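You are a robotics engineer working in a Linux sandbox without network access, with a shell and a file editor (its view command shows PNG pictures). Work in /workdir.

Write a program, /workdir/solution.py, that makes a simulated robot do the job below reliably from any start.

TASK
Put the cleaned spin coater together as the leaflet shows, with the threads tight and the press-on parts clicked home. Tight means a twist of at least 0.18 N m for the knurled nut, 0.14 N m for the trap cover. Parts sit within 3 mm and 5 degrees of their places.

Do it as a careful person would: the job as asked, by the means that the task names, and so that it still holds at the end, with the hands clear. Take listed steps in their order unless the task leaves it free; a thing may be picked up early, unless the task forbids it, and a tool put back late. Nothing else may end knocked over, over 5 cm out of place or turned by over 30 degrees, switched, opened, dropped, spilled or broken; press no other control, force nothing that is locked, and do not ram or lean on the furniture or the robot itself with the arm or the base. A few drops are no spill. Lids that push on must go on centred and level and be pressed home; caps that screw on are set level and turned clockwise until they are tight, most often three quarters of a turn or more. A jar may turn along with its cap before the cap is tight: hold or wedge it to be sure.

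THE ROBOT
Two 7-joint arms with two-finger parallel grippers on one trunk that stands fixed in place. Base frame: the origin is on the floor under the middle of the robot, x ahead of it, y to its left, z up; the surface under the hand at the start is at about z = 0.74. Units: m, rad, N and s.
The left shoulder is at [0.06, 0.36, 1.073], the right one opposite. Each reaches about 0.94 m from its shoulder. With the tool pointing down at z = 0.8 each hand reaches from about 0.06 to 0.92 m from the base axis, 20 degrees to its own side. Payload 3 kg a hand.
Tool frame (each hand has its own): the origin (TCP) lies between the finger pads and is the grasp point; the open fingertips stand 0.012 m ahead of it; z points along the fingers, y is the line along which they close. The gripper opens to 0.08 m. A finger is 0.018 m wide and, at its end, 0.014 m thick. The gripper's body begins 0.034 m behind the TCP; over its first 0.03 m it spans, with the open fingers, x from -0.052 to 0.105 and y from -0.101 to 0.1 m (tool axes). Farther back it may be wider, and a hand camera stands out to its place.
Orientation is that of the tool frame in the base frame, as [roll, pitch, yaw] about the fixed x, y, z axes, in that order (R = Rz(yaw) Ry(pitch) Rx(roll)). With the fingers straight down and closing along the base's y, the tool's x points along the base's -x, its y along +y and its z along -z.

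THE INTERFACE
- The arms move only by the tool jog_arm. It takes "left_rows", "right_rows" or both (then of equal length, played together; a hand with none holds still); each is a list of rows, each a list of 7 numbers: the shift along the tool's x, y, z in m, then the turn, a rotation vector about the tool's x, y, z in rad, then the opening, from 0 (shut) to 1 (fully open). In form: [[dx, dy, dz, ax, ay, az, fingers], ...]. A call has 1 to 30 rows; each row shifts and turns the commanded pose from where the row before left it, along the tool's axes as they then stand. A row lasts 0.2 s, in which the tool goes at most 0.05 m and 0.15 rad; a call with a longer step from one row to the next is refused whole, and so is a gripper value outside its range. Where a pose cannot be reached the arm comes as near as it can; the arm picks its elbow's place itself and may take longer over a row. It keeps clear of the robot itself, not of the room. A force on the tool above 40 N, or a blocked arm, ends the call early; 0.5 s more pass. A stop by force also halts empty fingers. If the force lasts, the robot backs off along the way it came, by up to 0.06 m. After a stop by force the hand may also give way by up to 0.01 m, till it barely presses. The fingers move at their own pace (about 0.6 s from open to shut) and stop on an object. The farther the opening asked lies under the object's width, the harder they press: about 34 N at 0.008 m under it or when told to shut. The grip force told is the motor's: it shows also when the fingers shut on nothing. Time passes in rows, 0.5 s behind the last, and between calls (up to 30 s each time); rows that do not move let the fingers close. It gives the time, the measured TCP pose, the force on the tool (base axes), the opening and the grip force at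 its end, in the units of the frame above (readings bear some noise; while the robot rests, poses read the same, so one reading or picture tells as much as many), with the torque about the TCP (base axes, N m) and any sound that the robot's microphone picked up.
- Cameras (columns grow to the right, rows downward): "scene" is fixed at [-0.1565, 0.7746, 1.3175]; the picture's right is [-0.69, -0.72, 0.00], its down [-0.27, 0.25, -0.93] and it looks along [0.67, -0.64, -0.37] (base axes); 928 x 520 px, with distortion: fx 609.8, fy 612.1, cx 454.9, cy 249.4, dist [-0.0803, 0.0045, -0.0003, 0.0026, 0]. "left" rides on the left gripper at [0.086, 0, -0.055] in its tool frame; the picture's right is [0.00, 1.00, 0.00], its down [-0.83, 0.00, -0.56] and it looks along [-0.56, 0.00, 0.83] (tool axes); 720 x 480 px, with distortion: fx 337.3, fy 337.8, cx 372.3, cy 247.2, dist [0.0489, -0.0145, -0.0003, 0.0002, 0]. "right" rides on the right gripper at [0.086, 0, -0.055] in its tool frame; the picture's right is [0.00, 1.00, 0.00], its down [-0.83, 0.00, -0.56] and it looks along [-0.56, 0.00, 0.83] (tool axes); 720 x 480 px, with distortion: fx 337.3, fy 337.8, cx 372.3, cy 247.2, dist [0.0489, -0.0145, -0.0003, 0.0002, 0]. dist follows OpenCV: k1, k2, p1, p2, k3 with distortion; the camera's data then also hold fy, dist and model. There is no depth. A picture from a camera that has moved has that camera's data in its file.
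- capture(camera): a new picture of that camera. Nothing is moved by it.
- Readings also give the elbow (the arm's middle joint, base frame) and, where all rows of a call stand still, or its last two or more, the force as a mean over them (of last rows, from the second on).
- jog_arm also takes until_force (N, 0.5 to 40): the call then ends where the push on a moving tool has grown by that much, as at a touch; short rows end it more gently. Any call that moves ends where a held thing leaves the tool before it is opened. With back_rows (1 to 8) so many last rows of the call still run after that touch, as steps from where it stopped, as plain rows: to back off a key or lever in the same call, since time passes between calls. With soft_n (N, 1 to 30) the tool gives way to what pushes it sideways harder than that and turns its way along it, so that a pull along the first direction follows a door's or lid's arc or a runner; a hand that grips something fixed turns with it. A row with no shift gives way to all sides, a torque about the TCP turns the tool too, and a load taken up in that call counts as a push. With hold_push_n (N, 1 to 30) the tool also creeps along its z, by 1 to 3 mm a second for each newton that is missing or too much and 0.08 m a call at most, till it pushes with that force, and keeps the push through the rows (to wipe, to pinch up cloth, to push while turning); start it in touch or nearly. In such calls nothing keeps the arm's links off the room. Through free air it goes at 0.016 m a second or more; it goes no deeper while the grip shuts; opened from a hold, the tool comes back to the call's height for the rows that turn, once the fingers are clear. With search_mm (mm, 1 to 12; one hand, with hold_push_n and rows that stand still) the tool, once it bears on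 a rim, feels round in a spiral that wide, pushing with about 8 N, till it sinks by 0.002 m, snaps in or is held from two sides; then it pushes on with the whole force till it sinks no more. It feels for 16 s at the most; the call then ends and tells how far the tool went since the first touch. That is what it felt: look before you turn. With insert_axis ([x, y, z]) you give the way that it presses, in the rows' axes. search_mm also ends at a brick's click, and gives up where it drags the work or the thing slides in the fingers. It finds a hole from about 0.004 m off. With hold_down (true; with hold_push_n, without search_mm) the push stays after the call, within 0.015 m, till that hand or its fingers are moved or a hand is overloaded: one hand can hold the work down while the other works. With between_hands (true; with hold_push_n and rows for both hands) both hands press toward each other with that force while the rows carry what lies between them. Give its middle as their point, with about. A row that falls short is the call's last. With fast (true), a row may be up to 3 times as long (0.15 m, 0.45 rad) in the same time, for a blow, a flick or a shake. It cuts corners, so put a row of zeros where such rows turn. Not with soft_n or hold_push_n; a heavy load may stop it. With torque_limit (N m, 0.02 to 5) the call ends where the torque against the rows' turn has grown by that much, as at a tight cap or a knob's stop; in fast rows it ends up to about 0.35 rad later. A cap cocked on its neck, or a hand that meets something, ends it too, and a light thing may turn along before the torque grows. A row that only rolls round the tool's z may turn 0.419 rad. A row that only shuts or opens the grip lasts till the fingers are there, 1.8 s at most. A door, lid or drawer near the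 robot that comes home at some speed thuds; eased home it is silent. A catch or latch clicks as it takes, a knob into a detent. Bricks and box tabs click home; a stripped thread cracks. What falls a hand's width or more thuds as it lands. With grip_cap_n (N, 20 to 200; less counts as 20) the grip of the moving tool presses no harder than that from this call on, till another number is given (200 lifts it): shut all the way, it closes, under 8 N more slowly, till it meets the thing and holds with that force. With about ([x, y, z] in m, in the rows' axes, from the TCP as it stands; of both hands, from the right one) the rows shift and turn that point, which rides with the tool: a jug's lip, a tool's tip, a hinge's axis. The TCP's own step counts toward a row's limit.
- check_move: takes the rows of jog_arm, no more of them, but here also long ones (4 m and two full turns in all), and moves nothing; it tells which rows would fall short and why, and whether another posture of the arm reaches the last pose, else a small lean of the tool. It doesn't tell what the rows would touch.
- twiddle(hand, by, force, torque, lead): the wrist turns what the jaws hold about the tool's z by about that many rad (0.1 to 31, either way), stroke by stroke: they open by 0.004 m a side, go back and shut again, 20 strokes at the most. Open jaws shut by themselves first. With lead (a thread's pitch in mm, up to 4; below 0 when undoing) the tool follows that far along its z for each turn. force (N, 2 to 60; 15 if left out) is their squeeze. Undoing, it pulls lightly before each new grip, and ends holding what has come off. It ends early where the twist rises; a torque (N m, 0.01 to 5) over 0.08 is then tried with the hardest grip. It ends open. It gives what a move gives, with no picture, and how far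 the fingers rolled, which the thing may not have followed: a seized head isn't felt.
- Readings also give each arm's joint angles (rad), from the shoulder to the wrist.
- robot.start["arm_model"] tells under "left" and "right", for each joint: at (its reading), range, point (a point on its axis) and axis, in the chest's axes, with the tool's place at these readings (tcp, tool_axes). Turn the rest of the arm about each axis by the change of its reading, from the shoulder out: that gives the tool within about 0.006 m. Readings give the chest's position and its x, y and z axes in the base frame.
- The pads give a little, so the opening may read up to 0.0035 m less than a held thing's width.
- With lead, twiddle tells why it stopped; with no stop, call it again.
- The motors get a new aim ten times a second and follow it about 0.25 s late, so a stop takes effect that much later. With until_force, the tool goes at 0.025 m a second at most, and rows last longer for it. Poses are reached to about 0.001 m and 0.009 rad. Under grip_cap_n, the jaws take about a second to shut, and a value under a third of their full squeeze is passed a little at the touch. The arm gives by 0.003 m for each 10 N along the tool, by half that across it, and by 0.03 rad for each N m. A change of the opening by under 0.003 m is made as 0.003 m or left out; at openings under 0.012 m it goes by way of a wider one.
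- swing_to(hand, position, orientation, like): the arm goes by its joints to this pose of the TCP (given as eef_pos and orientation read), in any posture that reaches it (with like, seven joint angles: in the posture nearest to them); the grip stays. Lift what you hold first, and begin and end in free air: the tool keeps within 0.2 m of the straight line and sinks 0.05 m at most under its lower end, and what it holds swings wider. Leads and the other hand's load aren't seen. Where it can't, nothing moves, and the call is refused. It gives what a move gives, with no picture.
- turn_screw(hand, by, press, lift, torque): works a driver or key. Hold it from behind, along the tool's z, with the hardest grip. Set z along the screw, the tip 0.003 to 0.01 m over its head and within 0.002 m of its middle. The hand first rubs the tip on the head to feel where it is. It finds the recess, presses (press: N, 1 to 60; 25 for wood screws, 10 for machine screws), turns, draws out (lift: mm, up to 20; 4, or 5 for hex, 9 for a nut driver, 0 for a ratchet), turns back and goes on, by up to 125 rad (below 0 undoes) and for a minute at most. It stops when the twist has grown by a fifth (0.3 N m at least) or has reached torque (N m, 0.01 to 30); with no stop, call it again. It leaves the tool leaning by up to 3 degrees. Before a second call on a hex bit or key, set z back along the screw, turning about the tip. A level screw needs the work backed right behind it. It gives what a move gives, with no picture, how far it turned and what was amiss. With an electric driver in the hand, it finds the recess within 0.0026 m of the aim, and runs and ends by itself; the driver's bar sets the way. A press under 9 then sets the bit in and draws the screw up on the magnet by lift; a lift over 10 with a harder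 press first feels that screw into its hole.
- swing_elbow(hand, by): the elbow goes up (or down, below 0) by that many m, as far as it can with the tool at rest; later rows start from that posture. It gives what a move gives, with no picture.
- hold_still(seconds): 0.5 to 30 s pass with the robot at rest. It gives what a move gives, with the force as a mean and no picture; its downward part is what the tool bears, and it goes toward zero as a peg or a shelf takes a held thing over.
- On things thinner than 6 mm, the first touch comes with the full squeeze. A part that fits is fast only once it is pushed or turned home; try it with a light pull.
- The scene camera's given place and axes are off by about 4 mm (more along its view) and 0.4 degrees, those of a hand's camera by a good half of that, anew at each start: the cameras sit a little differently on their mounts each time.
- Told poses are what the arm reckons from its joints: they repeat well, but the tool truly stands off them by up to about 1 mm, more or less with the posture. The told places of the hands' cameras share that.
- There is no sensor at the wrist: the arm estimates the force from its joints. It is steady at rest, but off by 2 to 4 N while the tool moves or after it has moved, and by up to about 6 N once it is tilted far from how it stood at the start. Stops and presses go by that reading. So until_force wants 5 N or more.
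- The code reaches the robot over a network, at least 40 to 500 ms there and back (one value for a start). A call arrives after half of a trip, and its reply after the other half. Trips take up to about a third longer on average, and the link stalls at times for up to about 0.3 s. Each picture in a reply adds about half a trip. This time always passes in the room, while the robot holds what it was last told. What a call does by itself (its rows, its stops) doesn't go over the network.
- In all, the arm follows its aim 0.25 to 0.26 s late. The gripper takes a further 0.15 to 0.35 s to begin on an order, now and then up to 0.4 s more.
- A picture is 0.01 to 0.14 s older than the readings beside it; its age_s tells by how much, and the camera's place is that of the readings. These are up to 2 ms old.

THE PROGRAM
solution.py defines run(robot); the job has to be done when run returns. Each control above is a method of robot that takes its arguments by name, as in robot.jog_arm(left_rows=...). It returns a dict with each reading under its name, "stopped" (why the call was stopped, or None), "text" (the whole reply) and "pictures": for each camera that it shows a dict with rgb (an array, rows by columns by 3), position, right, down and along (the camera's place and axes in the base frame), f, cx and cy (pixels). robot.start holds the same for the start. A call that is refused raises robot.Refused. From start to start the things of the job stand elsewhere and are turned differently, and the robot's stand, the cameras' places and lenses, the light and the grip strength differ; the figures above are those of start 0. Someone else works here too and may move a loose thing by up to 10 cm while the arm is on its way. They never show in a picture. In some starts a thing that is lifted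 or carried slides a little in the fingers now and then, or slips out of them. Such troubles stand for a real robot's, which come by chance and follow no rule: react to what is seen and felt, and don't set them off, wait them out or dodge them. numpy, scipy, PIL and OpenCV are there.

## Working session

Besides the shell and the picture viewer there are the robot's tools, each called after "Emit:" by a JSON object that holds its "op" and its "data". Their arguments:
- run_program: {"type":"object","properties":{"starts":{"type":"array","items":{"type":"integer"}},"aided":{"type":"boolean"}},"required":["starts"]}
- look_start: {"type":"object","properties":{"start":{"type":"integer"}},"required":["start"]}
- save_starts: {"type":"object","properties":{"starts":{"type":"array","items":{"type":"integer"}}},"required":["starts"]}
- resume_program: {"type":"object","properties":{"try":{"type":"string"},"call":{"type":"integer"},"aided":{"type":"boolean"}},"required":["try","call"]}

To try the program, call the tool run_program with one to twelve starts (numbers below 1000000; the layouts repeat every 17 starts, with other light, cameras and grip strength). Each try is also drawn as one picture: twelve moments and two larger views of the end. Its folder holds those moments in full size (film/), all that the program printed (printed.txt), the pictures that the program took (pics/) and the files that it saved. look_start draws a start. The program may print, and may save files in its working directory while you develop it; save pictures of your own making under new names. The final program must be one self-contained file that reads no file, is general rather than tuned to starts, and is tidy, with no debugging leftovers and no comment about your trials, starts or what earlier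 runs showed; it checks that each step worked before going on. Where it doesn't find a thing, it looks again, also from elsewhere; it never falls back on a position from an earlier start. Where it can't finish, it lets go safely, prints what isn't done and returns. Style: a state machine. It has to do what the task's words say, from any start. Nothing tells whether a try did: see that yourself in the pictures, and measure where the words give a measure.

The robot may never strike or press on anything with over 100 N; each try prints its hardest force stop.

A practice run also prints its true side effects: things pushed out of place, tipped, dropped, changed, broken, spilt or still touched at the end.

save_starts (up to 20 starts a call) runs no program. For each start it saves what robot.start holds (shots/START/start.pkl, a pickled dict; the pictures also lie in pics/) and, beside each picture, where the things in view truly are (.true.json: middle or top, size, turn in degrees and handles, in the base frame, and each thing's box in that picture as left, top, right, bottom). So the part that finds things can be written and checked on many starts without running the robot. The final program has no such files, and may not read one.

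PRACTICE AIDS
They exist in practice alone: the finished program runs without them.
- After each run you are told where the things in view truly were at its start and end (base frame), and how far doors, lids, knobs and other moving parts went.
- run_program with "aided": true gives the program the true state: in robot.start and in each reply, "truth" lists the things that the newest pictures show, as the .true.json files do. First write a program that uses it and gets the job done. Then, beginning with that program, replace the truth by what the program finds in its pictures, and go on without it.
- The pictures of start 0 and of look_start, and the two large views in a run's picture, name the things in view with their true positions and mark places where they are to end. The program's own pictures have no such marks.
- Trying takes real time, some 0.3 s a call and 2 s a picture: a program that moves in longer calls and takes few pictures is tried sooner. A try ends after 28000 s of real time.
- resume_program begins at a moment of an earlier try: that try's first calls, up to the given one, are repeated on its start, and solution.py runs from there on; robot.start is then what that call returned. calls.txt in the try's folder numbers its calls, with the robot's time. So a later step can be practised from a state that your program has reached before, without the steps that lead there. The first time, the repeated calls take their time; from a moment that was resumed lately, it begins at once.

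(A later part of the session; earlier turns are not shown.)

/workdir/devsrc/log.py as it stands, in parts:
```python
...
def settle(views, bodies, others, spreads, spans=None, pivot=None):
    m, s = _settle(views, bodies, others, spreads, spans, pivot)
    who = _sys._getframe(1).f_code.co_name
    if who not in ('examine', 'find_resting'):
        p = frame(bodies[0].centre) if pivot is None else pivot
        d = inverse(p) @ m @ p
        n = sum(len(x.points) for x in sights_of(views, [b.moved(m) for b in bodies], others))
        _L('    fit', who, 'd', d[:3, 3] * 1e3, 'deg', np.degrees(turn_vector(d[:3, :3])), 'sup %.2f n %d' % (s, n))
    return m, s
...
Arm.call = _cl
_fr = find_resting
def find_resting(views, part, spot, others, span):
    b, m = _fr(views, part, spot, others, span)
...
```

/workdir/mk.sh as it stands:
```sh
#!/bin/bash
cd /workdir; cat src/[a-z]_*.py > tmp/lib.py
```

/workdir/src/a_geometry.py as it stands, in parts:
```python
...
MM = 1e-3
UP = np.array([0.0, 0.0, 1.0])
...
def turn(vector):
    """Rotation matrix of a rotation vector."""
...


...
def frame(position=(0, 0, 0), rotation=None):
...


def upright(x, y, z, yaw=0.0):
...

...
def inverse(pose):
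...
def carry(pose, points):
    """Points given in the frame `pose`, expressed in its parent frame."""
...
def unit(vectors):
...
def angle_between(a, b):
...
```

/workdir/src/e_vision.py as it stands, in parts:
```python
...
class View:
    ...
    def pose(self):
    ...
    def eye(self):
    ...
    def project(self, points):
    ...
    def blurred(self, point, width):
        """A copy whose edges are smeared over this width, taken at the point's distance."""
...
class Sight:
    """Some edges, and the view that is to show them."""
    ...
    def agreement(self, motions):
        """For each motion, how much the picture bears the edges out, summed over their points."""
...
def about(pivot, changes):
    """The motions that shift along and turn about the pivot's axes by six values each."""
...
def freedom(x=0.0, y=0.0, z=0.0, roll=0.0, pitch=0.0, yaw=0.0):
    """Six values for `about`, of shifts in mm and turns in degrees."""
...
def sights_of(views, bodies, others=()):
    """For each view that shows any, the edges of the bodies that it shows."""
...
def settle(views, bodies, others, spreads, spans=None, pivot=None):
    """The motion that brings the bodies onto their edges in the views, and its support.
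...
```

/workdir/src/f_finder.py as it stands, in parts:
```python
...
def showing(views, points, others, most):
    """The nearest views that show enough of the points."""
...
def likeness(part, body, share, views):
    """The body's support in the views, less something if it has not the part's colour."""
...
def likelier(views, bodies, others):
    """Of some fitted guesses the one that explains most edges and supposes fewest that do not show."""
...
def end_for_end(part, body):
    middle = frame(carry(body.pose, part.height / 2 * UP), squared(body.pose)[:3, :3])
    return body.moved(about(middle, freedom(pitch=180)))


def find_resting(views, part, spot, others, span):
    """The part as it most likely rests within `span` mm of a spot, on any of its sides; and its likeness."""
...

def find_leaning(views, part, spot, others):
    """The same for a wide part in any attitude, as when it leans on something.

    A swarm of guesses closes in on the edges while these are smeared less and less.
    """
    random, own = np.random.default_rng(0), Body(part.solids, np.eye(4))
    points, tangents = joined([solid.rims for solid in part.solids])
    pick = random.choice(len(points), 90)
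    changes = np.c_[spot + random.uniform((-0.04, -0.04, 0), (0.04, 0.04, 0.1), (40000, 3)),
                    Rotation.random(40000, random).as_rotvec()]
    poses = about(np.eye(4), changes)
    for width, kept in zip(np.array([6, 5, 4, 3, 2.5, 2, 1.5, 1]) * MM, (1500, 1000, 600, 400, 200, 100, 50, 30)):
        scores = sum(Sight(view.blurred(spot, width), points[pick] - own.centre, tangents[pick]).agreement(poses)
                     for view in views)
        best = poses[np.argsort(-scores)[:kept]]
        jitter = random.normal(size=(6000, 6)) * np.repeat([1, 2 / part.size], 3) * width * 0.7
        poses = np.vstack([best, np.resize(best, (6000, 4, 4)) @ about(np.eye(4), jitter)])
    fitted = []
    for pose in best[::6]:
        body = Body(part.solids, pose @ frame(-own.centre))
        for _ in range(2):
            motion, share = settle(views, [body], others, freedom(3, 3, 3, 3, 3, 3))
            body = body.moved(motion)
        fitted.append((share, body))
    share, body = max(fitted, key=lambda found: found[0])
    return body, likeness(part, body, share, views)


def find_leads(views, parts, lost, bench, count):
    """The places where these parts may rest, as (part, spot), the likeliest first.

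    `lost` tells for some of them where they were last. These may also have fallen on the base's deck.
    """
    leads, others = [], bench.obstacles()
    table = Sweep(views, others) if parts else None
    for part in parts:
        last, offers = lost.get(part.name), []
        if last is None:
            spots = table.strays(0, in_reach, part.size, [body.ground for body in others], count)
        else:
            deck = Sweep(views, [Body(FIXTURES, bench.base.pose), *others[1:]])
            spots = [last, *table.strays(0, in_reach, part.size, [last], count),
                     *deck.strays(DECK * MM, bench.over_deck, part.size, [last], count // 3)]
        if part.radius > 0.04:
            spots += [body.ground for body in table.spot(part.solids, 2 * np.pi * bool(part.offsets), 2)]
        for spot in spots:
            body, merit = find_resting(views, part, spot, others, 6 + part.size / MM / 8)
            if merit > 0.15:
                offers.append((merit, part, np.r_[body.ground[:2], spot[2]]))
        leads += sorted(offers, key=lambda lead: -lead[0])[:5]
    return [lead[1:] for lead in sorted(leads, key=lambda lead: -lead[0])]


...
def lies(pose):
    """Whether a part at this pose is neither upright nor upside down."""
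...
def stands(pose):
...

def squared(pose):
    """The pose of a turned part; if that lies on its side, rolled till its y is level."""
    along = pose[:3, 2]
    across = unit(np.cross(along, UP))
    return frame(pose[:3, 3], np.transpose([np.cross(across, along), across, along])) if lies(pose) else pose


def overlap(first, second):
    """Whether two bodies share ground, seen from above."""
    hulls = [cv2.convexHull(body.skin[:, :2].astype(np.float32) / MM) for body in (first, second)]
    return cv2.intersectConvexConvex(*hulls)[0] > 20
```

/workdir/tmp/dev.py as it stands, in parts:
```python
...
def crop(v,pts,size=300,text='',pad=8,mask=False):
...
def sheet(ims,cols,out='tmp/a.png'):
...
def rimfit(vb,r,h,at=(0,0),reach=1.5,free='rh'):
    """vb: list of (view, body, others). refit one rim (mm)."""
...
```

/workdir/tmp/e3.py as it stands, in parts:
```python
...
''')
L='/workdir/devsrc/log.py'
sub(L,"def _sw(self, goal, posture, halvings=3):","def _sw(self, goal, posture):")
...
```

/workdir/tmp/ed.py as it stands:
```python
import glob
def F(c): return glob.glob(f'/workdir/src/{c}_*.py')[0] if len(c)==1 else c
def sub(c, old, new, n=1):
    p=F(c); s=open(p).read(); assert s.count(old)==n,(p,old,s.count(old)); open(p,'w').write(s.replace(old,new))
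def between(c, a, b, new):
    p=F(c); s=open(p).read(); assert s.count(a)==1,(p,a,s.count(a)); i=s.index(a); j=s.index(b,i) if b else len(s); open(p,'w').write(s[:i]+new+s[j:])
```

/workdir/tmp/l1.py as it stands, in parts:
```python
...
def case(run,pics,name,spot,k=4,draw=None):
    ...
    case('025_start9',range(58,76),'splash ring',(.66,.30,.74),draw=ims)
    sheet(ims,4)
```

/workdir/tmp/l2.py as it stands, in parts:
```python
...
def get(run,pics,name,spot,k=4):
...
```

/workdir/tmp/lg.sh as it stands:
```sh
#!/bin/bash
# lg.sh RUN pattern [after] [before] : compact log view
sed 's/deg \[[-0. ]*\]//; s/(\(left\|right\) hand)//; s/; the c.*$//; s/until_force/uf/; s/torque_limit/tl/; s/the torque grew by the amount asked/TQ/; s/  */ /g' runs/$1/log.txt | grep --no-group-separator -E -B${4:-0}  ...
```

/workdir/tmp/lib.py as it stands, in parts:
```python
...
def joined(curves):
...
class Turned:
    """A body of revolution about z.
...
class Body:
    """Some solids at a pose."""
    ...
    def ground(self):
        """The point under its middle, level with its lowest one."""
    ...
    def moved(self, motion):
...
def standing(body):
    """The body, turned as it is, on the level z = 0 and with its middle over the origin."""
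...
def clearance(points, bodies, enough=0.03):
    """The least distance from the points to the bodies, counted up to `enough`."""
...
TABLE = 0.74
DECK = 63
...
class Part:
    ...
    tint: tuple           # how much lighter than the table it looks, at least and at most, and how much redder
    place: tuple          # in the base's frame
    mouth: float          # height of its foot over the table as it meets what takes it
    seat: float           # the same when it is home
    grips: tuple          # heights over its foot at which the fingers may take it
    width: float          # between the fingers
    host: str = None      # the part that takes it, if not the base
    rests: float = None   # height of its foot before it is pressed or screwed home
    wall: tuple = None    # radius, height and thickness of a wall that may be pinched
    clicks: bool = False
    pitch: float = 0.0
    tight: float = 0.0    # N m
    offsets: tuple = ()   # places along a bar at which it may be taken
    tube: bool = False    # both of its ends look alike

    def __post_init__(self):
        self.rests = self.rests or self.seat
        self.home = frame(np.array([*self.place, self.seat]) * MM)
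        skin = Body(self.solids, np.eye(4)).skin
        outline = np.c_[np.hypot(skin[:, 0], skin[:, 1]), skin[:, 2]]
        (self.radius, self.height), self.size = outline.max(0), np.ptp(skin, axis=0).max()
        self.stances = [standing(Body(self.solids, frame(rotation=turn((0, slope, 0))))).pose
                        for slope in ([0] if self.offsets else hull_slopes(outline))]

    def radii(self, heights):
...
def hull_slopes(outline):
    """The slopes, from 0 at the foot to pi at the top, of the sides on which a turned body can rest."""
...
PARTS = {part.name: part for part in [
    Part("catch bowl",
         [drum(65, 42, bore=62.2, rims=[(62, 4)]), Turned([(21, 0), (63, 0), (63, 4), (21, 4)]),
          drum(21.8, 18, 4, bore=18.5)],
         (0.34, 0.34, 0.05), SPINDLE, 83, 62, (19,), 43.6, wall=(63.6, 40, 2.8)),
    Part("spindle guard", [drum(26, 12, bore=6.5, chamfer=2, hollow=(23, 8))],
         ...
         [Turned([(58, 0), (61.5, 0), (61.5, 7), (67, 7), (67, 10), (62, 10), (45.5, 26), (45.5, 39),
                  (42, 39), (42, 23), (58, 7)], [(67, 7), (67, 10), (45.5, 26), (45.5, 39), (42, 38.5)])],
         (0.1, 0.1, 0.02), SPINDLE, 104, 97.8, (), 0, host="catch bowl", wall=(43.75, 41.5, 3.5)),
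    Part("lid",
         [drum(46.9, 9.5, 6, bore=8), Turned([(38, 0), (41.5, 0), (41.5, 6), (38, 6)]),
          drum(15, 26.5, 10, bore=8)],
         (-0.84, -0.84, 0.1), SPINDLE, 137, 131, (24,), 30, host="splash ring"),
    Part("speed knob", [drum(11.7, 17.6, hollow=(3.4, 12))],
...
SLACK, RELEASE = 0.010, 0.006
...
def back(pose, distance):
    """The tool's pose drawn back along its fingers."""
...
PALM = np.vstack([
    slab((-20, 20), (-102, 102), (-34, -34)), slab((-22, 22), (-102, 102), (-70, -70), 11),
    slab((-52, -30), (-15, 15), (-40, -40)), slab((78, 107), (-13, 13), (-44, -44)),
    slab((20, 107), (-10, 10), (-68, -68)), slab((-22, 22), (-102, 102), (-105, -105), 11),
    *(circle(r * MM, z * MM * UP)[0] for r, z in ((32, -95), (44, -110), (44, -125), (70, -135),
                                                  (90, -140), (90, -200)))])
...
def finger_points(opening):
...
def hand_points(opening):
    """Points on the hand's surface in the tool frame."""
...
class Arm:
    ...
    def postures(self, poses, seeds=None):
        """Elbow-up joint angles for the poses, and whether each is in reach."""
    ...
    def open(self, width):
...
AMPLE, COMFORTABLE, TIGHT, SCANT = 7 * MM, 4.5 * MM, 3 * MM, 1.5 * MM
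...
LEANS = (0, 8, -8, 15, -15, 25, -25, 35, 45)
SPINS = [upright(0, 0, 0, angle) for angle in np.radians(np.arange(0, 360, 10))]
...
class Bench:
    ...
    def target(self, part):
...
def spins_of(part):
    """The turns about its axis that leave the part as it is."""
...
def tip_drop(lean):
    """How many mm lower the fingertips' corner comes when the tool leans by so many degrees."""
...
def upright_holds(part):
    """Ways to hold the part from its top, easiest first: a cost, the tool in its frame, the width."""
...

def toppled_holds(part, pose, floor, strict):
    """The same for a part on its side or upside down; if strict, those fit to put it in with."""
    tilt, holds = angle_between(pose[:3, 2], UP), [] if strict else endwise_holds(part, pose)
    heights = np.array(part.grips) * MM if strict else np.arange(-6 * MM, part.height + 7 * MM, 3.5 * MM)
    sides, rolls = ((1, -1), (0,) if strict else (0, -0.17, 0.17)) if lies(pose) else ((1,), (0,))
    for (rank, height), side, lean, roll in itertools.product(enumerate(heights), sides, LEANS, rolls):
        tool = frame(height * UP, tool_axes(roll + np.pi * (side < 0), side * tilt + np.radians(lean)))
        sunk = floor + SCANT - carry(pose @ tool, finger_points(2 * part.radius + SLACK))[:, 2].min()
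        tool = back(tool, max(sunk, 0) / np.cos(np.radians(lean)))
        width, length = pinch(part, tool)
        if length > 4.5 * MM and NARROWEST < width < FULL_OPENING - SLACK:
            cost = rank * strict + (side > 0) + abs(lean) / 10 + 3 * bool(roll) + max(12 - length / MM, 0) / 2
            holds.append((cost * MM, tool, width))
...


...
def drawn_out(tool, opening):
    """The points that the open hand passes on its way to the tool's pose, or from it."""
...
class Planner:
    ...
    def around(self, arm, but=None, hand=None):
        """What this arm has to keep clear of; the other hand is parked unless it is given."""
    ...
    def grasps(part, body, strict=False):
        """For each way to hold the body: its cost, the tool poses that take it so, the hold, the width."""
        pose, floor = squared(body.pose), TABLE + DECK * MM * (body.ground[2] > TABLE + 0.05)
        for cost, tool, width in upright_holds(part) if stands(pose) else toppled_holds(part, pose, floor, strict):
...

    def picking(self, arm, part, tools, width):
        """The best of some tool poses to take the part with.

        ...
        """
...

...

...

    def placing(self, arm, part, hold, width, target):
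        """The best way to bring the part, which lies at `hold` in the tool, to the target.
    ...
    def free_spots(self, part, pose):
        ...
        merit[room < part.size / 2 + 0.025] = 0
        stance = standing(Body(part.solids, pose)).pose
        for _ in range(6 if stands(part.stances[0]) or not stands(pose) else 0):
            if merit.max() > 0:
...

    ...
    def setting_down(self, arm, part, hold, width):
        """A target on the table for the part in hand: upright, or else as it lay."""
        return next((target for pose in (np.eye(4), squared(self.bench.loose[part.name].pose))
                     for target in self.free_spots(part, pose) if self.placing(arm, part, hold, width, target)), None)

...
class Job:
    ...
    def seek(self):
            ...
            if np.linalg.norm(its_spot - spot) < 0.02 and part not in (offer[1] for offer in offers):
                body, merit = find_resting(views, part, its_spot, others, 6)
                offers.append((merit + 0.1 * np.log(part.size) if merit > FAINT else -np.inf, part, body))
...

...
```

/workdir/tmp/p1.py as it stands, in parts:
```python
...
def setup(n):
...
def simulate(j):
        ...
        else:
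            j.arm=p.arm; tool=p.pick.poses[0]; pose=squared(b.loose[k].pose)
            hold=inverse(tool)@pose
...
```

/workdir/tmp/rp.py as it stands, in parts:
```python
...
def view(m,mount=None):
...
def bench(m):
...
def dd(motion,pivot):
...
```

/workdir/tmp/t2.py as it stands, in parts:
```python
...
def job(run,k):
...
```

View /workdir/tmp/a.png

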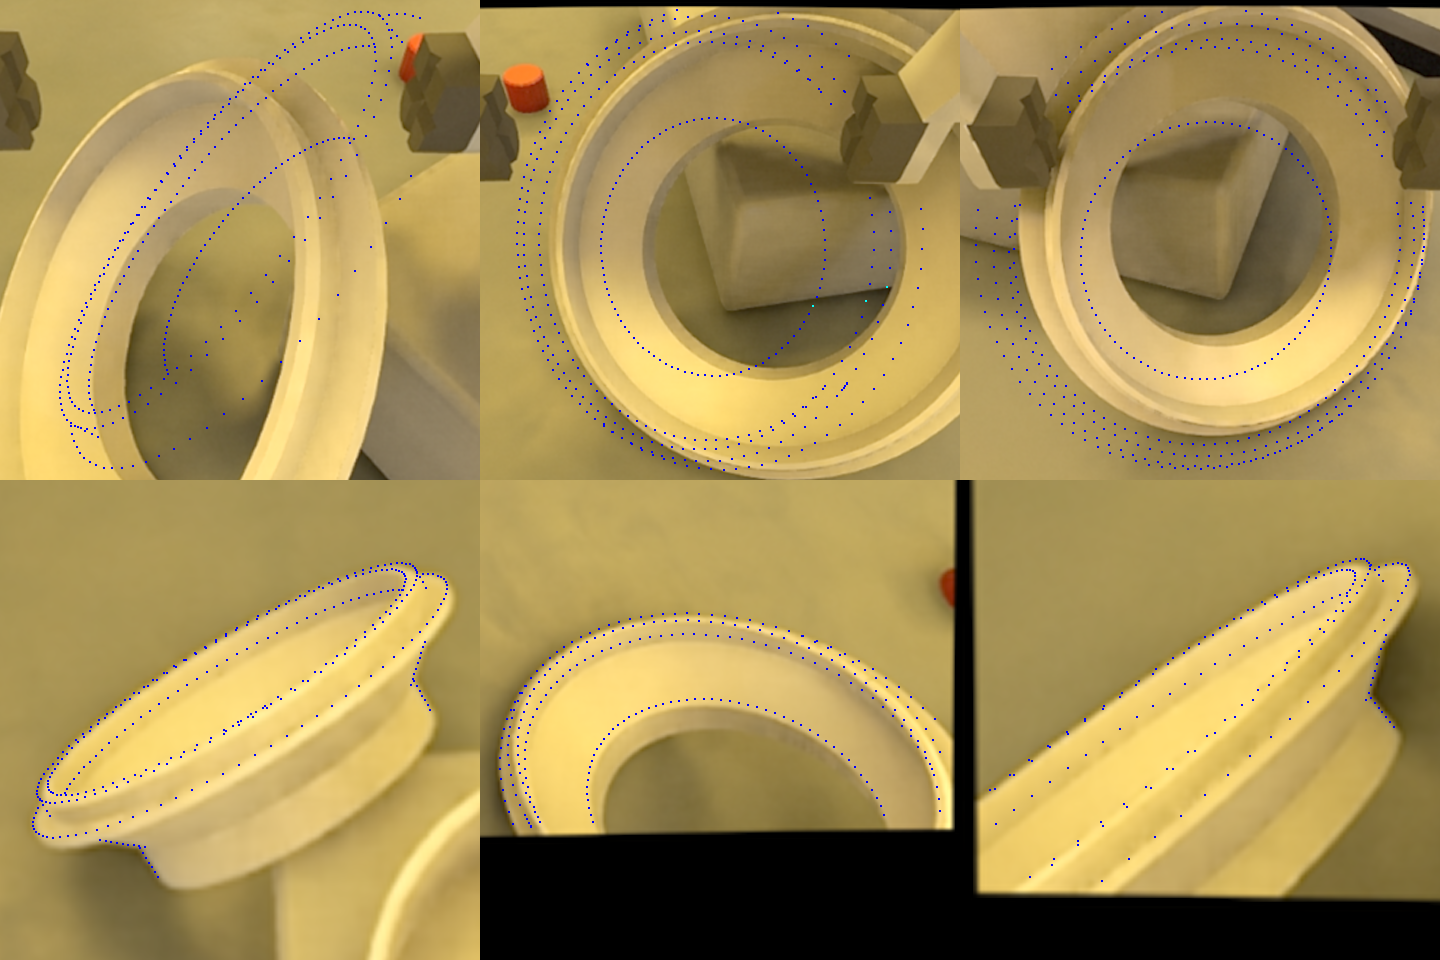

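```bash
cd /workdir && cat > tmp/l3.py <<'E'
from l2 import *
vb=[]
for pics,spot in ((range(58,76),(.675,.29,.74)),(range(80,98),(.669,.332,.74)),(range(98,116),(.66,.329,.74))):
    vs,part,spot,oth=get('025_start9',pics,'splash ring',spot,k=6)
    true,m=find_resting(vs,part,spot,oth,12)
    for _ in range(2):
        mo,sh=settle(vs,[true],oth,freedom(3,3,3,3,3,3)); true=true.moved(mo)
    print(true.centre,sh,np.degrees(angle_between(true.pose[:3,2],UP)))
    vb+=[(v,true,oth) for v in vs]
for r,h in ((58,0),(61.5,0),(58,10),(42,26),(67,7),(67,10),(45.5,39),(42,38.5),(61.5,7)):
    print((r,h),rimfit(vb,r,h,reach=1.5))
E
python3 tmp/l3.py
```

```text
[0.68 0.29 0.79] 0.6920826107519729 128.68106614655184
[0.67 0.33 0.79] 0.5574810852976735 128.57203658943163
[0.66 0.33 0.79] 0.5018412846296555 126.66846853452319
(58, 0) (array([57.33, -0.12,  0.  ,  0.  ]), 1259, np.float64(0.5418100986344134), np.float64(0.582570004751706), np.float64(0.29521328869249447))
(61.5, 0) (array([61.22,  1.1 ,  0.  ,  0.  ]), 1333, np.float64(0.5397171154855082), np.float64(0.6273880900532526), np.float64(0.2722836119595409))
(58, 10) None
(42, 26) (array([40.64, 26.17,  0.  ,  0.  ]), 478, np.float64(0.6963198355199013), np.float64(0.6060749750541694), np.float64(0.3850930510121089))
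(67, 7) (array([66.97,  7.01,  0.  ,  0.  ]), 895, np.float64(0.4963583851408942), np.float64(0.5618634647252837), np.float64(0.3118208603400886))
(67, 10) (array([66.84, 10.11,  0.  ,  0.  ]), 616, np.float64(0.6006852946601169), np.float64(0.531268991043653), np.float64(0.4091685340363539))
(45.5, 39) (array([45.67, 38.93,  0.  ,  0.  ]), 561, np.float64(0.48391862439271355), np.float64(0.44858165017347734), np.float64(0.38545327312913286))
(42, 38.5) (array([41.85, 38.24,  0.  ,  0.  ]), 402, np.float64(0.692419087039343), np.float64(0.46615022007802465), np.float64(0.4958019749182484))
(61.5, 7) (array([61.1 ,  7.13,  0.  ,  0.  ]), 498, np.float64(0.4375150996323943), np.float64(0.6298496021016046), np.float64(0.2230065785616392))
```

```bash
cd /workdir/tmp && python3 - <<'E'
from ed import *
sub('c','''(42, 39), (42, 23), (58, 7)], [(67, 7), (67, 10), (45.5, 26), (45.5, 39), (42, 38.5)])],''',
'''(42, 39), (42, 25), (58, 9)],
                 [(57.5, 0), (61.3, 1), (67, 7), (67, 10), (45.5, 26), (45.5, 39), (42, 38.5)])],''')
between('f','def find_leaning(','def find_leads(','''def find_leaning(views, part, spot, others):
    """The same for a wide part in any attitude, as when it leans on something.

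    Many guesses climb toward the edges while these are smeared less and less; the worse half drops out each time.
    """
    random, middle = np.random.default_rng(0), Body(part.solids, np.eye(4)).centre
    points, tangents = joined([solid.rims for solid in part.solids])
    some = random.choice(len(points), 90)
    places = spot + random.uniform((-0.04, -0.04, 0), (0.04, 0.04, 0.1), (40000, 3))
    poses = about(np.eye(4), np.c_[places, Rotation.random(len(places), random).as_rotvec()])[:, None]
    for width, kept in zip(np.geomspace(7 * MM, 0.7 * MM, 10), np.geomspace(1000, 8, 10).astype(int)):
        scores = sum(Sight(view.blurred(spot, width), points[some] - middle, tangents[some])
                     .agreement(np.concatenate(poses)) for view in views).reshape(len(poses), -1)
        ranks = np.argsort(-scores.max(1))[:kept]
        best = poses[ranks, scores[ranks].argmax(1)]
        steps = random.normal(size=(kept * (16000 // kept), 6)) * np.repeat([1, 2 / part.size], 3) * width * 0.7
        poses = best[:, None] @ about(np.eye(4), steps).reshape(kept, -1, 4, 4)
    guesses = [Body(part.solids, pose @ frame(-middle)) for pose in best]
    guesses += [end_for_end(part, body) for body in guesses[:3]]
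    for _ in range(2):
        guesses = [body.moved(settle(views, [body], others, freedom(3, 3, 3, 3, 3, 3))[0]) for body in guesses]
    body, share = likelier(views, guesses, others)
    return body, likeness(part, body, share, views)


''')
E
cd .. && ./mk.sh && python3 - <<'E'
import re
s=open('tmp/l1.py').read()
s=s.replace("    sheet(ims,4)","""    case('025_start9',range(58,76),'splash ring',(.70,.27,.74))
    case('025_start9',range(80,98),'splash ring',(.66,.30,.74))
    case('025_start9',range(98,116),'splash ring',(.68,.35,.74))
    case('025_start9',range(58,76),'splash ring',(.886,-.654,.74))
    case('025_start9',range(58,76),'splash ring',(.48,.18,.74))
    case('028_start112',range(37,55),'lid',(.46,.52,.74))
    case('028_start112',range(37,55),'dispense arm',(.58,.51,.74))
    case('028_start112',range(37,55),'splash ring',(.88,.39,.74))
    sheet(ims,4)""")
open('tmp/l1.py','w').write(s)
E
python3 tmp/l1.py
```

```text
028_start112 86 catch bowl 4 [730.61 171.12 792.49] axis [ 0.54 -0.    0.84] tilt 32.8 merit 0.72 10s
028_start112 63 catch bowl 4 [730.41 171.66 793.29] axis [0.54 0.   0.84] tilt 33.0 merit 0.77 9s
028_start112 91 catch bowl 4 [730.64 171.49 793.26] axis [0.54 0.   0.84] tilt 33.0 merit 0.78 9s
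028_start112 63 catch bowl 4 [ 856.06 -308.58  732.39] axis [ 0.88 -0.01  0.48] tilt 61.5 merit 0.40 9s
028_start112 37 catch bowl 4 [506.55 317.91 761.14] axis [ 0. -0.  1.] tilt 0.1 merit 0.82 8s
025_start9 58 splash ring 4 [676.76 290.49 787.66] axis [-0.6  -0.49 -0.63] tilt 128.9 merit 0.69 9s
025_start9 58 splash ring 4 [676.68 290.57 787.73] axis [-0.6  -0.49 -0.63] tilt 128.9 merit 0.72 9s
025_start9 80 splash ring 4 [667.86 328.18 785.78] axis [-0.19 -0.69 -0.7 ] tilt 134.6 merit 0.72 9s
025_start9 98 splash ring 4 [660.26 322.83 786.88] axis [-0.2  -0.7  -0.69] tilt 133.2 merit 0.78 7s
025_start9 58 splash ring 4 [ 926.15 -685.3   734.47] axis [ 0.72 -0.05  0.7 ] tilt 46.0 merit 0.41 6s
025_start9 58 splash ring 4 [512.67 163.3  733.53] axis [-0.9   0.02 -0.43] tilt 115.4 merit 0.49 6s
028_start112 37 lid 2 [447.38 530.69 748.65] axis [ 0.02 -0.    1.  ] tilt 1.0 merit 0.53 3s
028_start112 37 dispense arm 4 [569.62 521.97 748.11] axis [-0.02 -0.    1.  ] tilt 0.9 merit 0.66 7s
028_start112 37 splash ring 4 [898.69 375.28 760.46] axis [-0. -0.  1.] tilt 0.2 merit 0.86 8s
```

```bash
cd /workdir && grep -n "squared\|radius > 0.04\|find_resting\|\.wall\b" src/*.py devsrc/log.py tmp/p1.py | cut -c1-170; cd tmp && python3 - <<'E'
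from ed import *
# catalogue
sub('c','''    wall: tuple = None    # radius, height and thickness of a wall that may be pinched
''','''    wall: tuple = None    # radius, height and thickness of a wall that may be pinched
    skirt: tuple = None   # the same for a pinch from the foot's side
''')
sub('c','''        self.stances = [standing(Body(self.solids, frame(rotation=turn((0, slope, 0))))).pose
                        for slope in ([0] if self.offsets else hull_slopes(outline))]
''','''        self.wide = self.size > 0.08
        self.stances = [standing(Body(self.solids, frame(rotation=turn((0, slope, 0))))).pose
                        for slope in ([0] if self.wide else hull_slopes(outline))]
''')
sub('c','(19,), 43.6, wall=(63.6, 40, 2.8)),','(19,), 43.6, wall=(63.6, 40, 2.8), skirt=(40.6, 2, 48.8)),')
sub('c','''(), 0, host="catch bowl", wall=(43.75, 41.5, 3.5)),''','''(), 0, host="catch bowl",
         wall=(43.75, 41.5, 3.5), skirt=(59.5, -6, 4)),''')
sub('c','''Turned([(38, 0), (41.5, 0), (41.5, 6), (38, 6)]),''','''Turned([(38, 0), (41.5, 0), (41.5, 6), (38, 6)], [(38, 0), (41.5, 0)]),''')
sub('c','''(24,), 30, host="splash ring"),''','''(24,), 30, host="splash ring", skirt=(39.75, -7, 3.5)),''')
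# finder
between('f','def find_leaning(','def find_leads(','''def find_leaning(views, part, spot, others):
    """The same for a wide part in any attitude and at any height, as when it leans on something.

    Many guesses climb toward the edges while these are smeared less and less; the worse ones drop out.
    """
    random, middle = np.random.default_rng(0), Body(part.solids, np.eye(4)).centre
    points, tangents = joined([solid.rims for solid in part.solids])
    some = random.choice(len(points), 90)
    places = (*spot[:2], TABLE) + random.uniform((-0.04, -0.04, 0), (0.04, 0.04, 0.18), (60000, 3))
    poses = about(np.eye(4), np.c_[places, Rotation.random(len(places), random).as_rotvec()])[:, None]
    if not (views := showing(views, places[:200], others, 5)):
        return None, 0.0
    for width, kept in zip(np.geomspace(7 * MM, 0.7 * MM, 10), np.geomspace(1000, 8, 10).astype(int)):
        scores = sum(Sight(view.blurred(spot, width), points[some] - middle, tangents[some])
                     .agreement(np.concatenate(poses)) for view in views).reshape(len(poses), -1)
        ranks = np.argsort(-scores.max(1))[:kept]
        best = poses[ranks, scores[ranks].argmax(1)]
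        steps = random.normal(size=(kept * (16000 // kept), 6)) * np.repeat([1, 2 / part.size], 3) * width * 0.7
        poses = best[:, None] @ about(np.eye(4), steps).reshape(kept, -1, 4, 4)
    flipped = [pose @ frame(rotation=turn(np.pi * axis)) for pose in best[:2] for axis in np.eye(3)]
    guesses = [Body(part.solids, pose @ frame(-middle)) for pose in (*best, *flipped)]
    for _ in range(2):
        guesses = [body.moved(settle(views, [body], others, freedom(3, 3, 3, 3, 3, 3))[0]) for body in guesses]
    guesses = [body for body in guesses if min(body.ground[2] - TABLE, clearance(body.skin, others)) > -4 * MM]
    if not guesses:
        return None, 0.0
    body, share = likelier(views, guesses, others)
    return body, likeness(part, body, share, views) - 0.1


def find_fallen(views, part, spot, others, span):
    """The part near a spot and its likeness, be it on one of its sides or leaning."""
    found = [find_resting(views, part, spot, others, span)]
    if part.wide and found[0][1] < 0.6:
        found.append(find_leaning(views, part, spot, others))
    return max(found, key=lambda each: each[1])


''')
sub('f','''        if part.radius > 0.04:
''','''        if part.wide:
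''')
sub('f','''            body, merit = find_resting(views, part, spot, others, 6 + part.size / MM / 8)
            if merit > 0.15:
                offers.append((merit, part, np.r_[body.ground[:2], spot[2]]))''','''            body, merit = find_fallen(views, part, spot, others, 6 + part.size / MM / 8)
            if merit > 0.15:
                offers.append((merit, part, body.ground if part.wide else np.r_[body.ground[:2], spot[2]]))''')
between('f','def squared(','def overlap(','''def squared(body):
    """The body's pose; if it is a turned one and lies on its side, rolled till its y is level."""
    along = body.pose[:3, 2]
    across = unit(np.cross(along, UP))
    if isinstance(body.solids[0], Block) or not lies(body.pose):
        return body.pose
    return frame(body.pose[:3, 3], np.transpose([np.cross(across, along), across, along]))


''')
sub('f','squared(body.pose)[:3, :3])','squared(body)[:3, :3])')
sub('h','squared(body.pose)','squared(body)')
sub('h','body, merit = find_resting(views, part, its_spot, others, 6)','body, merit = find_fallen(views, part, its_spot, others, 6)')
sub('g','squared(self.bench.loose[part.name].pose)','squared(self.bench.loose[part.name])')
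sub('g','''def toppled_holds(part, pose, floor, strict):''','''def skirt_holds(part):
    """The same from the foot's side, for a wide part that has turned over."""
    if not part.skirt:
        return []
    radius, grip, thickness = part.skirt
    return [(abs(lean) / 10 * MM, frame((0, side * radius * MM, (grip - tip_drop(lean)) * MM),
                                        turn((0, np.radians(lean), 0))), thickness * MM)
            for lean in LEANS[:-2] for side in (-1, 1)]


def toppled_holds(part, pose, floor, strict):''')
sub('g','''    """The same for a part on its side or upside down; if strict, those fit to put it in with."""''','''    """The same for a small part on its side or upside down; if strict, those fit to put it in with."""''')
between('g','''        pose, floor = squared(body.pose), TABLE''','''    def picking(''','''        pose, floor = squared(body), TABLE + DECK * MM * (body.ground[2] > TABLE + 0.05)
        if stands(pose) or part.wide:
            holds, spins = upright_holds(part) + skirt_holds(part) * (not strict), spins_of(part)
        else:
            holds, spins = toppled_holds(part, pose, floor, strict), SPINS[:1] if lies(pose) else SPINS
        for cost, tool, width in holds:
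            turned = [pose @ spin for spin in spins if (pose @ spin @ tool)[2, 2] < -0.3]
            lows = [carry(each @ tool, finger_points(width + SLACK))[:, 2].min() for each in turned]
            if not turned:
                continue
            sunk = max(floor + SCANT - max(lows), 0)
            tool = back(tool, sunk / -(turned[0] @ tool)[2, 2])
            tools = [each @ tool for each, low in zip(turned, lows)
                     if low + sunk > floor and carry(each @ tool, PALM)[:, 2].min() > floor + TIGHT]
            if tools and clearance(drawn_out(tools[0], width + SLACK), [body]) > 0.6 * SCANT:
                yield cost, tools, inverse(tool), width

''')
sub('g','''        stance = standing(Body(part.solids, pose)).pose
''','''        stance = part.stances[0] if part.wide and pose[2, 2] > 0 else standing(Body(part.solids, pose)).pose
''')
sub('/workdir/tmp/p1.py','squared(b.loose[k].pose)','squared(b.loose[k])')
sub('/workdir/devsrc/log.py','''_fr = find_resting
def find_resting(views''','''_fr = find_fallen
def find_fallen(views''')
sub('/workdir/devsrc/log.py',"('examine', 'find_resting')","('examine', 'find_resting', 'find_leaning', '<listcomp>')")
E
cd .. && ./mk.sh && cat > tmp/l4.py <<'E'
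from rp import *
import p1,sys
def one(n,name,pose):
    b,arms,pl=p1.setup(n); j=p1.setup.job; part=PARTS[name]
    while j.steps[0] is not part:
        k=j.steps.pop(0); del b.loose[k.name]; b.mounted[k.name]=k.home
    j.steps=j.steps[:1]
    body=Body(part.solids,pose); g=b.loose[name].ground
    b.loose[name]=standing(body).moved(frame(g))
    print(n,name,'tilt %.0f'%np.degrees(angle_between(pose[:3,2],UP)),len(list(pl.grasps(part,b.loose[name]))),p1.simulate(j),flush=True)
for n,name,t,y in ((10,'catch bowl',33,0),(10,'catch bowl',180,0),(10,'catch bowl',90,1),(13,'splash ring',129,1),(13,'splash ring',129,4),(13,'splash ring',180,0),(13,'splash ring',35,2),(13,'lid',180,0),(13,'lid',152,2),(13,'lid',45,2),(13,'dispense arm',25,2)):
    one(n,name,upright(0,0,0,y)@frame(rotation=turn((0,np.radians(t),0))))
E
timeout 570 python3 tmp/l4.py
```

```text
src/f_finder.py:195:    middle = frame(carry(body.pose, part.height / 2 * UP), squared(body.pose)[:3, :3])
src/f_finder.py:199:def find_resting(views, part, spot, others, span):
src/f_finder.py:259:        if part.radius > 0.04:
src/f_finder.py:262:            body, merit = find_resting(views, part, spot, others, 6 + part.size / MM / 8)
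src/f_finder.py:283:def squared(pose):
src/g_planner.py:124:    if part.wall:
src/g_planner.py:125:        radius, grip, thickness = part.wall
src/g_planner.py:262:        pose, floor = squared(body.pose), TABLE + DECK * MM * (body.ground[2] > TABLE + 0.05)
src/g_planner.py:369:        return next((target for pose in (np.eye(4), squared(self.bench.loose[part.name].pose))
src/h_job.py:141:                body, merit = find_resting(views, part, its_spot, others, 6)
src/h_job.py:270:        self.hold = inverse(arm.pose) @ squared(body.pose)
devsrc/log.py:15:    if who not in ('examine', 'find_resting'):
devsrc/log.py:37:_fr = find_resting
devsrc/log.py:38:def find_resting(views, part, spot, others, span):
tmp/p1.py:23:            j.arm=p.arm; tool=p.pick.poses[0]; pose=squared(b.loose[k].pose)
10 catch bowl tilt 33 24 2s over0 bowl:L+36
10 catch bowl tilt 180 14 15s over0 bowl:HAND
10 catch bowl tilt 90 13 0s over0 bowl:L+52
13 splash ring tilt 129 14 15s over0 ring:HAND ring:R+42w
13 splash ring tilt 129 14 15s over0 ring:HAND ring:R-43w
13 splash ring tilt 180 14 15s over0 ring:HAND
13 splash ring tilt 35 18 0s over0
13 lid tilt 180 14 3s over0 lid:HAND
13 lid tilt 152 14 3s over0 lid:HAND lid:R+28
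13 lid tilt 45 9 1s over0 lid:L+33
13 dispense arm tilt 25 88 0s over0
```

```bash
cd /workdir/tmp && python3 - <<'E'
from ed import *
sub('g','[body]) > 0.6 * SCANT:','[body]) > SCANT:')
sub('c','skirt=(59.5, -6, 4)','skirt=(59.5, -6.8, 4)')
sub('c','skirt=(39.75, -7, 3.5)','skirt=(39.75, -7.8, 3.5)')
E
cd .. && ./mk.sh; W=170 tmp/lg.sh 028_start111 'NOTE vent cap' 22 14;  echo ....; W=170 tmp/lg.sh 028_start111 'NOTE medium' 14 14
```

```text
 plan left tilt 8 room 7.0 vent cap final True q [ 0.8 1. -0. 1.2 -0.1 1.1 -0.4] cpu 1
APPROACH vent cap t=1193 call=731 pic=180
 fit refit d [ 0.4 -0.3 0. ] sup 0.74 n 150
GRASP vent cap t=1201 call=735 pic=181
 play {'uf': 8.0} 7 F [ 0.7 -0.7 2.1] Mz 0.00 op 46.5 
 fit refit d [-0.1 0.2 0.5] sup 0.66 n 300
 fit refit d [0.8 0.3 0. ] sup 0.54 n 103
 hold [-1.1 0.9 13.7] op 34.5 gf 28.0
BRING vent cap t=1209 call=741 pic=183
 fit has_slid d [0. 0. 0.] sup 0.06 n 103
 fit has_slid d [ 0. 0. -8.4] sup 0.19 n 92
 fit has_slid d [ 0. 0. -8.3] deg [-0. -6.2 0. ] sup 0.25 n 97
 room 6.2 q [ 0.6 0.5 -0. 1.8 -0.1 1. -0.4] planned [ 0.6 0.5 -0. 1.8 -0.1 1. -0.4]
BRING vent cap t=1212 call=744 pic=184
 !!NOTE vent cap bring there is no way to put it in as it is held
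RECOVER vent cap t=1212 call=744 pic=184
BRING vent cap t=1213 call=745 pic=184
 fit has_slid d [ 0. -0.1 0.2] sup 0.18 n 93
 fit has_slid d [-0. 0. 4.9] sup 0.27 n 98
 fit has_slid d [-0. 0. 4.1] deg [-0. 3.4 0. ] sup 0.32 n 97
 room 7.0 q [ 1. 0.8 0. 1.6 -0.1 0.9 -0.3] planned [ 1.1 0.8 -0. 1.6 -0. 0.9 -0.3]
BRING vent cap t=1216 call=748 pic=185
 fit has_slid d [ 0. -0.3 -0.2] sup 0.27 n 97
 fit has_slid d [-0. -0.1 -0.3] sup 0.27 n 98
 fit has_slid d [-0. -0.1 -1.2] deg [-0. 3.6 -0. ] sup 0.31 n 96
 room 7.0 q [ 1. 0.8 0. 1.6 -0.1 0.9 -0.3] planned [ 1.1 0.8 -0. 1.6 -0. 0.9 -0.3]
INSERT vent cap t=1218 call=751 pic=186
 play {'uf': 8.0} 4 foot 5.3 off [-172.7 -253.1] F [ 0.4 -0.4 3.3] Mz 0.15 op 34.5 row 3 : TOUCH
RELEASE vent cap t=1224 call=755 pic=186
INSPECT vent cap t=1226 call=757 pic=186
 mounted bronze element [0.8 1.1 0. ] 
SURVEY vent cap t=1226 call=757 pic=186
 fit refit_base d [-0.4 -0.1 0.6] deg [ 0. 0. -0.1] sup 0.62 n 12015
FIND vent cap t=1312 call=827 pic=204
 rest vent cap [ 397.3 -227.9 752.4] tilt 158 like 0.65
 rest vent cap [ 397.9 -227.8 746.6] tilt 0 like 0.63
 rest vent cap [ 536.5 -498.6 757.9] tilt 90 like 0.16
....
 plan left tilt 15 room 7.0 medium chuck final True q [ 0.9 0.3 -0.1 2.3 -0.4 0.6 -0.9] cpu 2
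APPROACH medium chuck t=2005 call=1236 pic=286
 fit refit d [-0.6 0.9 0. ] sup 0.87 n 322
GRASP medium chuck t=2014 call=1241 pic=287
 play {'uf': 8.0} 7 F [ 0.3 -0.1 1.6] Mz 0.18 op 42.0 
 fit refit d [0. 0.1 0.2] sup 0.85 n 660
 fit refit d [ 0.7 -0.6 0. ] sup 0.81 n 273
 hold [-6.4 0.5 21.7] op 30.7 gf 27.9
BRING medium chuck t=2022 call=1247 pic=289
 fit has_slid d [ 0. -0.1 -0.3] sup 0.65 n 272
 fit has_slid d [-0.3 -0.3 -1.1] deg [-0. 0.1 0. ] sup 0.82 n 273
 fit has_slid d [-0.2 -0.4 -1.3] deg [-0. 1. -0.] sup 0.82 n 273
 room 7.0 q [ 0.4 0.7 0. 1.5 -0.1 1.2 -0.2] planned [ 0.5 0.7 -0. 1.5 -0.1 1.2 -0.2]
BRING medium chuck t=2027 call=1251 pic=290
 !!NOTE medium chuck bring there is no way to put it in as it is held
RECOVER medium chuck t=2027 call=1251 pic=290
BRING medium chuck t=2029 call=1252 pic=290
 fit has_slid d [-0. -0.2 -0.1] sup 0.68 n 270
 fit has_slid d [-0. 0.5 0.8] sup 0.81 n 271
 fit has_slid d [-0. 0.5 0.8] deg [0. 0.1 0. ] sup 0.81 n 271
 room 7.0 q [ 1. 1.1 -0. 1. -0.1 1.3 -0.5] planned [ 1. 1.1 -0. 1. -0.1 1.3 -0.5]
BRING medium chuck t=2034 call=1257 pic=291
 fit has_slid d [-0. -0.2 0.3] sup 0.82 n 271
 fit has_slid d [ 0. -0.2 0.3] sup 0.82 n 270
 fit has_slid d [ 0. -0.2 0.3] sup 0.82 n 270
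 room 7.0 q [ 1. 1.1 -0. 1. -0.1 1.3 -0.5] planned [ 1. 1.1 -0. 1. -0.1 1.3 -0.5]
INSERT medium chuck t=2037 call=1260 pic=292
 play {'uf': 8.0} 4 foot -0.2 off [-163.3 -339.5] F [ 1.4 -0.1 1.5] Mz 0.17 op 30.7 row 3 : TOUCH
RELEASE medium chuck t=2042 call=1264 pic=292
```

```bash
cd /workdir && cat > tmp/l5.py <<'E'
from t2 import *
j,M=job('028_start111',291); pl=j.planner; part=PARTS['medium chuck']; print(j.arm.hand)
for k in (290,291,292):
    h=M[k-1]['hold']; print(k,h[:3,3]*1e3,h[:3,2])
    for arm in j.arms:
        w=pl.placing(arm,part,h,part.width*MM,j.bench.target(part)); print('  ',arm.hand,w and (w.room,w.posture))
ims=[]
for k in (182,183,184,185,186):
    m=M[k-1]; v=view(m); c=carry(m['tool'],[(0,0,.01)]); 
    h=m['hold'] if m['hold'] is not None else inverse(m['tool'])@m['loose']['vent cap']
    s=sights_of([v],[Body(PARTS['vent cap'].solids,m['tool']@h)]); ims.append(crop(v,v.project(s[0].points),380,str(k),pad=40))
sheet(ims,5)
E
python3 tmp/l5.py
```

```text
left
290 [-6.37  0.53 21.69] [ 0.26  0.   -0.97]
   left (0.007, array([ 0.45,  0.68, -0.01,  1.52, -0.05,  1.2 , -0.19]))
   right (0.007, array([0.55, 0.89, 0.06, 1.18, 0.22, 1.16, 1.15]))
291 [-6.33  0.19 20.55] [ 0.25  0.   -0.97]
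   left None
   right None
292 [-6.54  0.69 21.36] [ 0.25  0.   -0.97]
   left None
   right None
```

View /workdir/tmp/a.png

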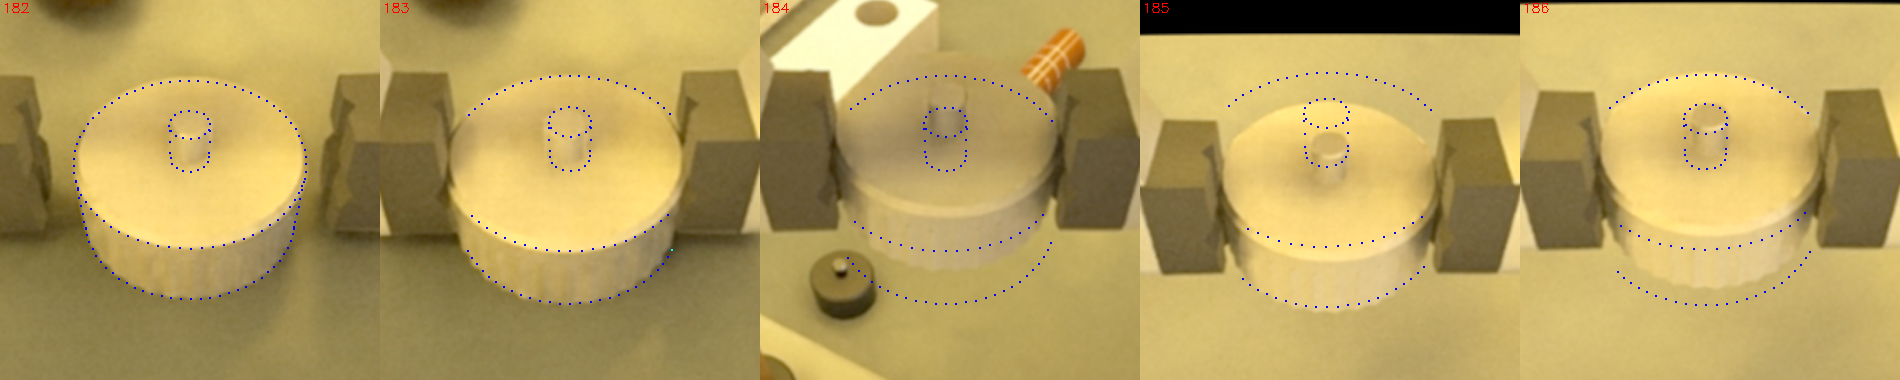

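```bash
cd /workdir && cat > tmp/l5.py <<'E'
from t2 import *
j,M=job('028_start111',291); pl=j.planner; part=PARTS['medium chuck']; arm=j.arm
for k in (290,292):
    h=M[k-1]['hold']; t=j.bench.target(part); bodies=pl.around(arm,part.name); hand=hand_points(part.width*MM+RELEASE); out=[]
    for pose in t.poses:
        home=pose@inverse(h); q,r=arm.postures([home]); out.append('%d/%.1f'%(r[0],clearance(carry(home,hand),bodies)*1e3))
    print(k,out)
h0=M[183]['hold']
for k in (183,184,185,186):
    m=M[k-1]; v=view(m); body=Body(PARTS['vent cap'].solids,m['tool']@h0)
    for spreads,spans in ((freedom(2,.5,2,pitch=.3),freedom(10,0,10)),(freedom(2,.5,2,pitch=2),freedom(10,0,10,pitch=16))):
        mo,sh=settle([v],[body],[],spreads,spans,m['tool']); print(k,m['opening'],dd(mo,m['tool']),'%.2f'%sh)
E
python3 tmp/l5.py
```

```text
290 ['1/-2.5', '1/-2.2', '1/-2.4', '1/-2.4', '1/-3.2', '1/-3.2', '1/-1.8', '1/-3.7', '1/-3.4', '1/-0.8', '1/-3.5', '1/-4.2', '1/-4.8', '1/-4.2', '1/-1.8', '1/-1.8', '1/-1.4', '1/1.7', '1/1.2', '1/1.2', '1/-2.4', '1/-2.9', '1/-2.3', '1/-1.8', '1/-1.8', '1/-3.6', '1/-3.6', '1/-1.4', '1/-1.4', '1/-4.6', '1/-3.6', '0/-4.6', '0/-4.6', '0/-1.3', '1/-4.0', '1/-2.6']
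292 ['1/-2.6', '1/-2.4', '1/-2.4', '1/-2.4', '1/-3.0', '1/-3.0', '1/-2.3', '1/-3.8', '1/-2.9', '1/-0.6', '1/-3.5', '1/-4.1', '1/-4.4', '1/-4.0', '1/-2.0', '1/-2.0', '1/-1.0', '1/1.3', '1/1.0', '1/1.0', '1/-3.0', '1/-2.4', '1/-2.7', '1/-1.8', '1/-1.8', '1/-3.4', '1/-3.4', '1/-1.4', '1/-1.6', '1/-4.1', '1/-3.4', '0/-4.3', '0/-5.0', '0/-1.6', '1/-3.8', '1/-2.7']
183 0.0345 [ 0.3 -0.  -0.3 -0.  -0.1  0. ] 0.55
183 0.0345 [-0.7 -0.1  0.5  0.  -1.5  0. ] 0.57
184 0.0345 [-7.  -0.1 -0.2  0.  -0.   0. ] 0.43
184 0.0345 [-8.7 -0.1  0.9 -0.  -1.8  0. ] 0.45
185 0.0345 [-6.8 -0.   0.1 -0.  -0.  -0. ] 0.53
185 0.0345 [-8.2 -0.2  1.2  0.  -1.7  0. ] 0.55
186 0.0345 [-7.  -0.2 -0.  -0.  -0.   0. ] 0.53
186 0.0345 [-8.  -0.3  0.8  0.  -1.6  0. ] 0.55
```

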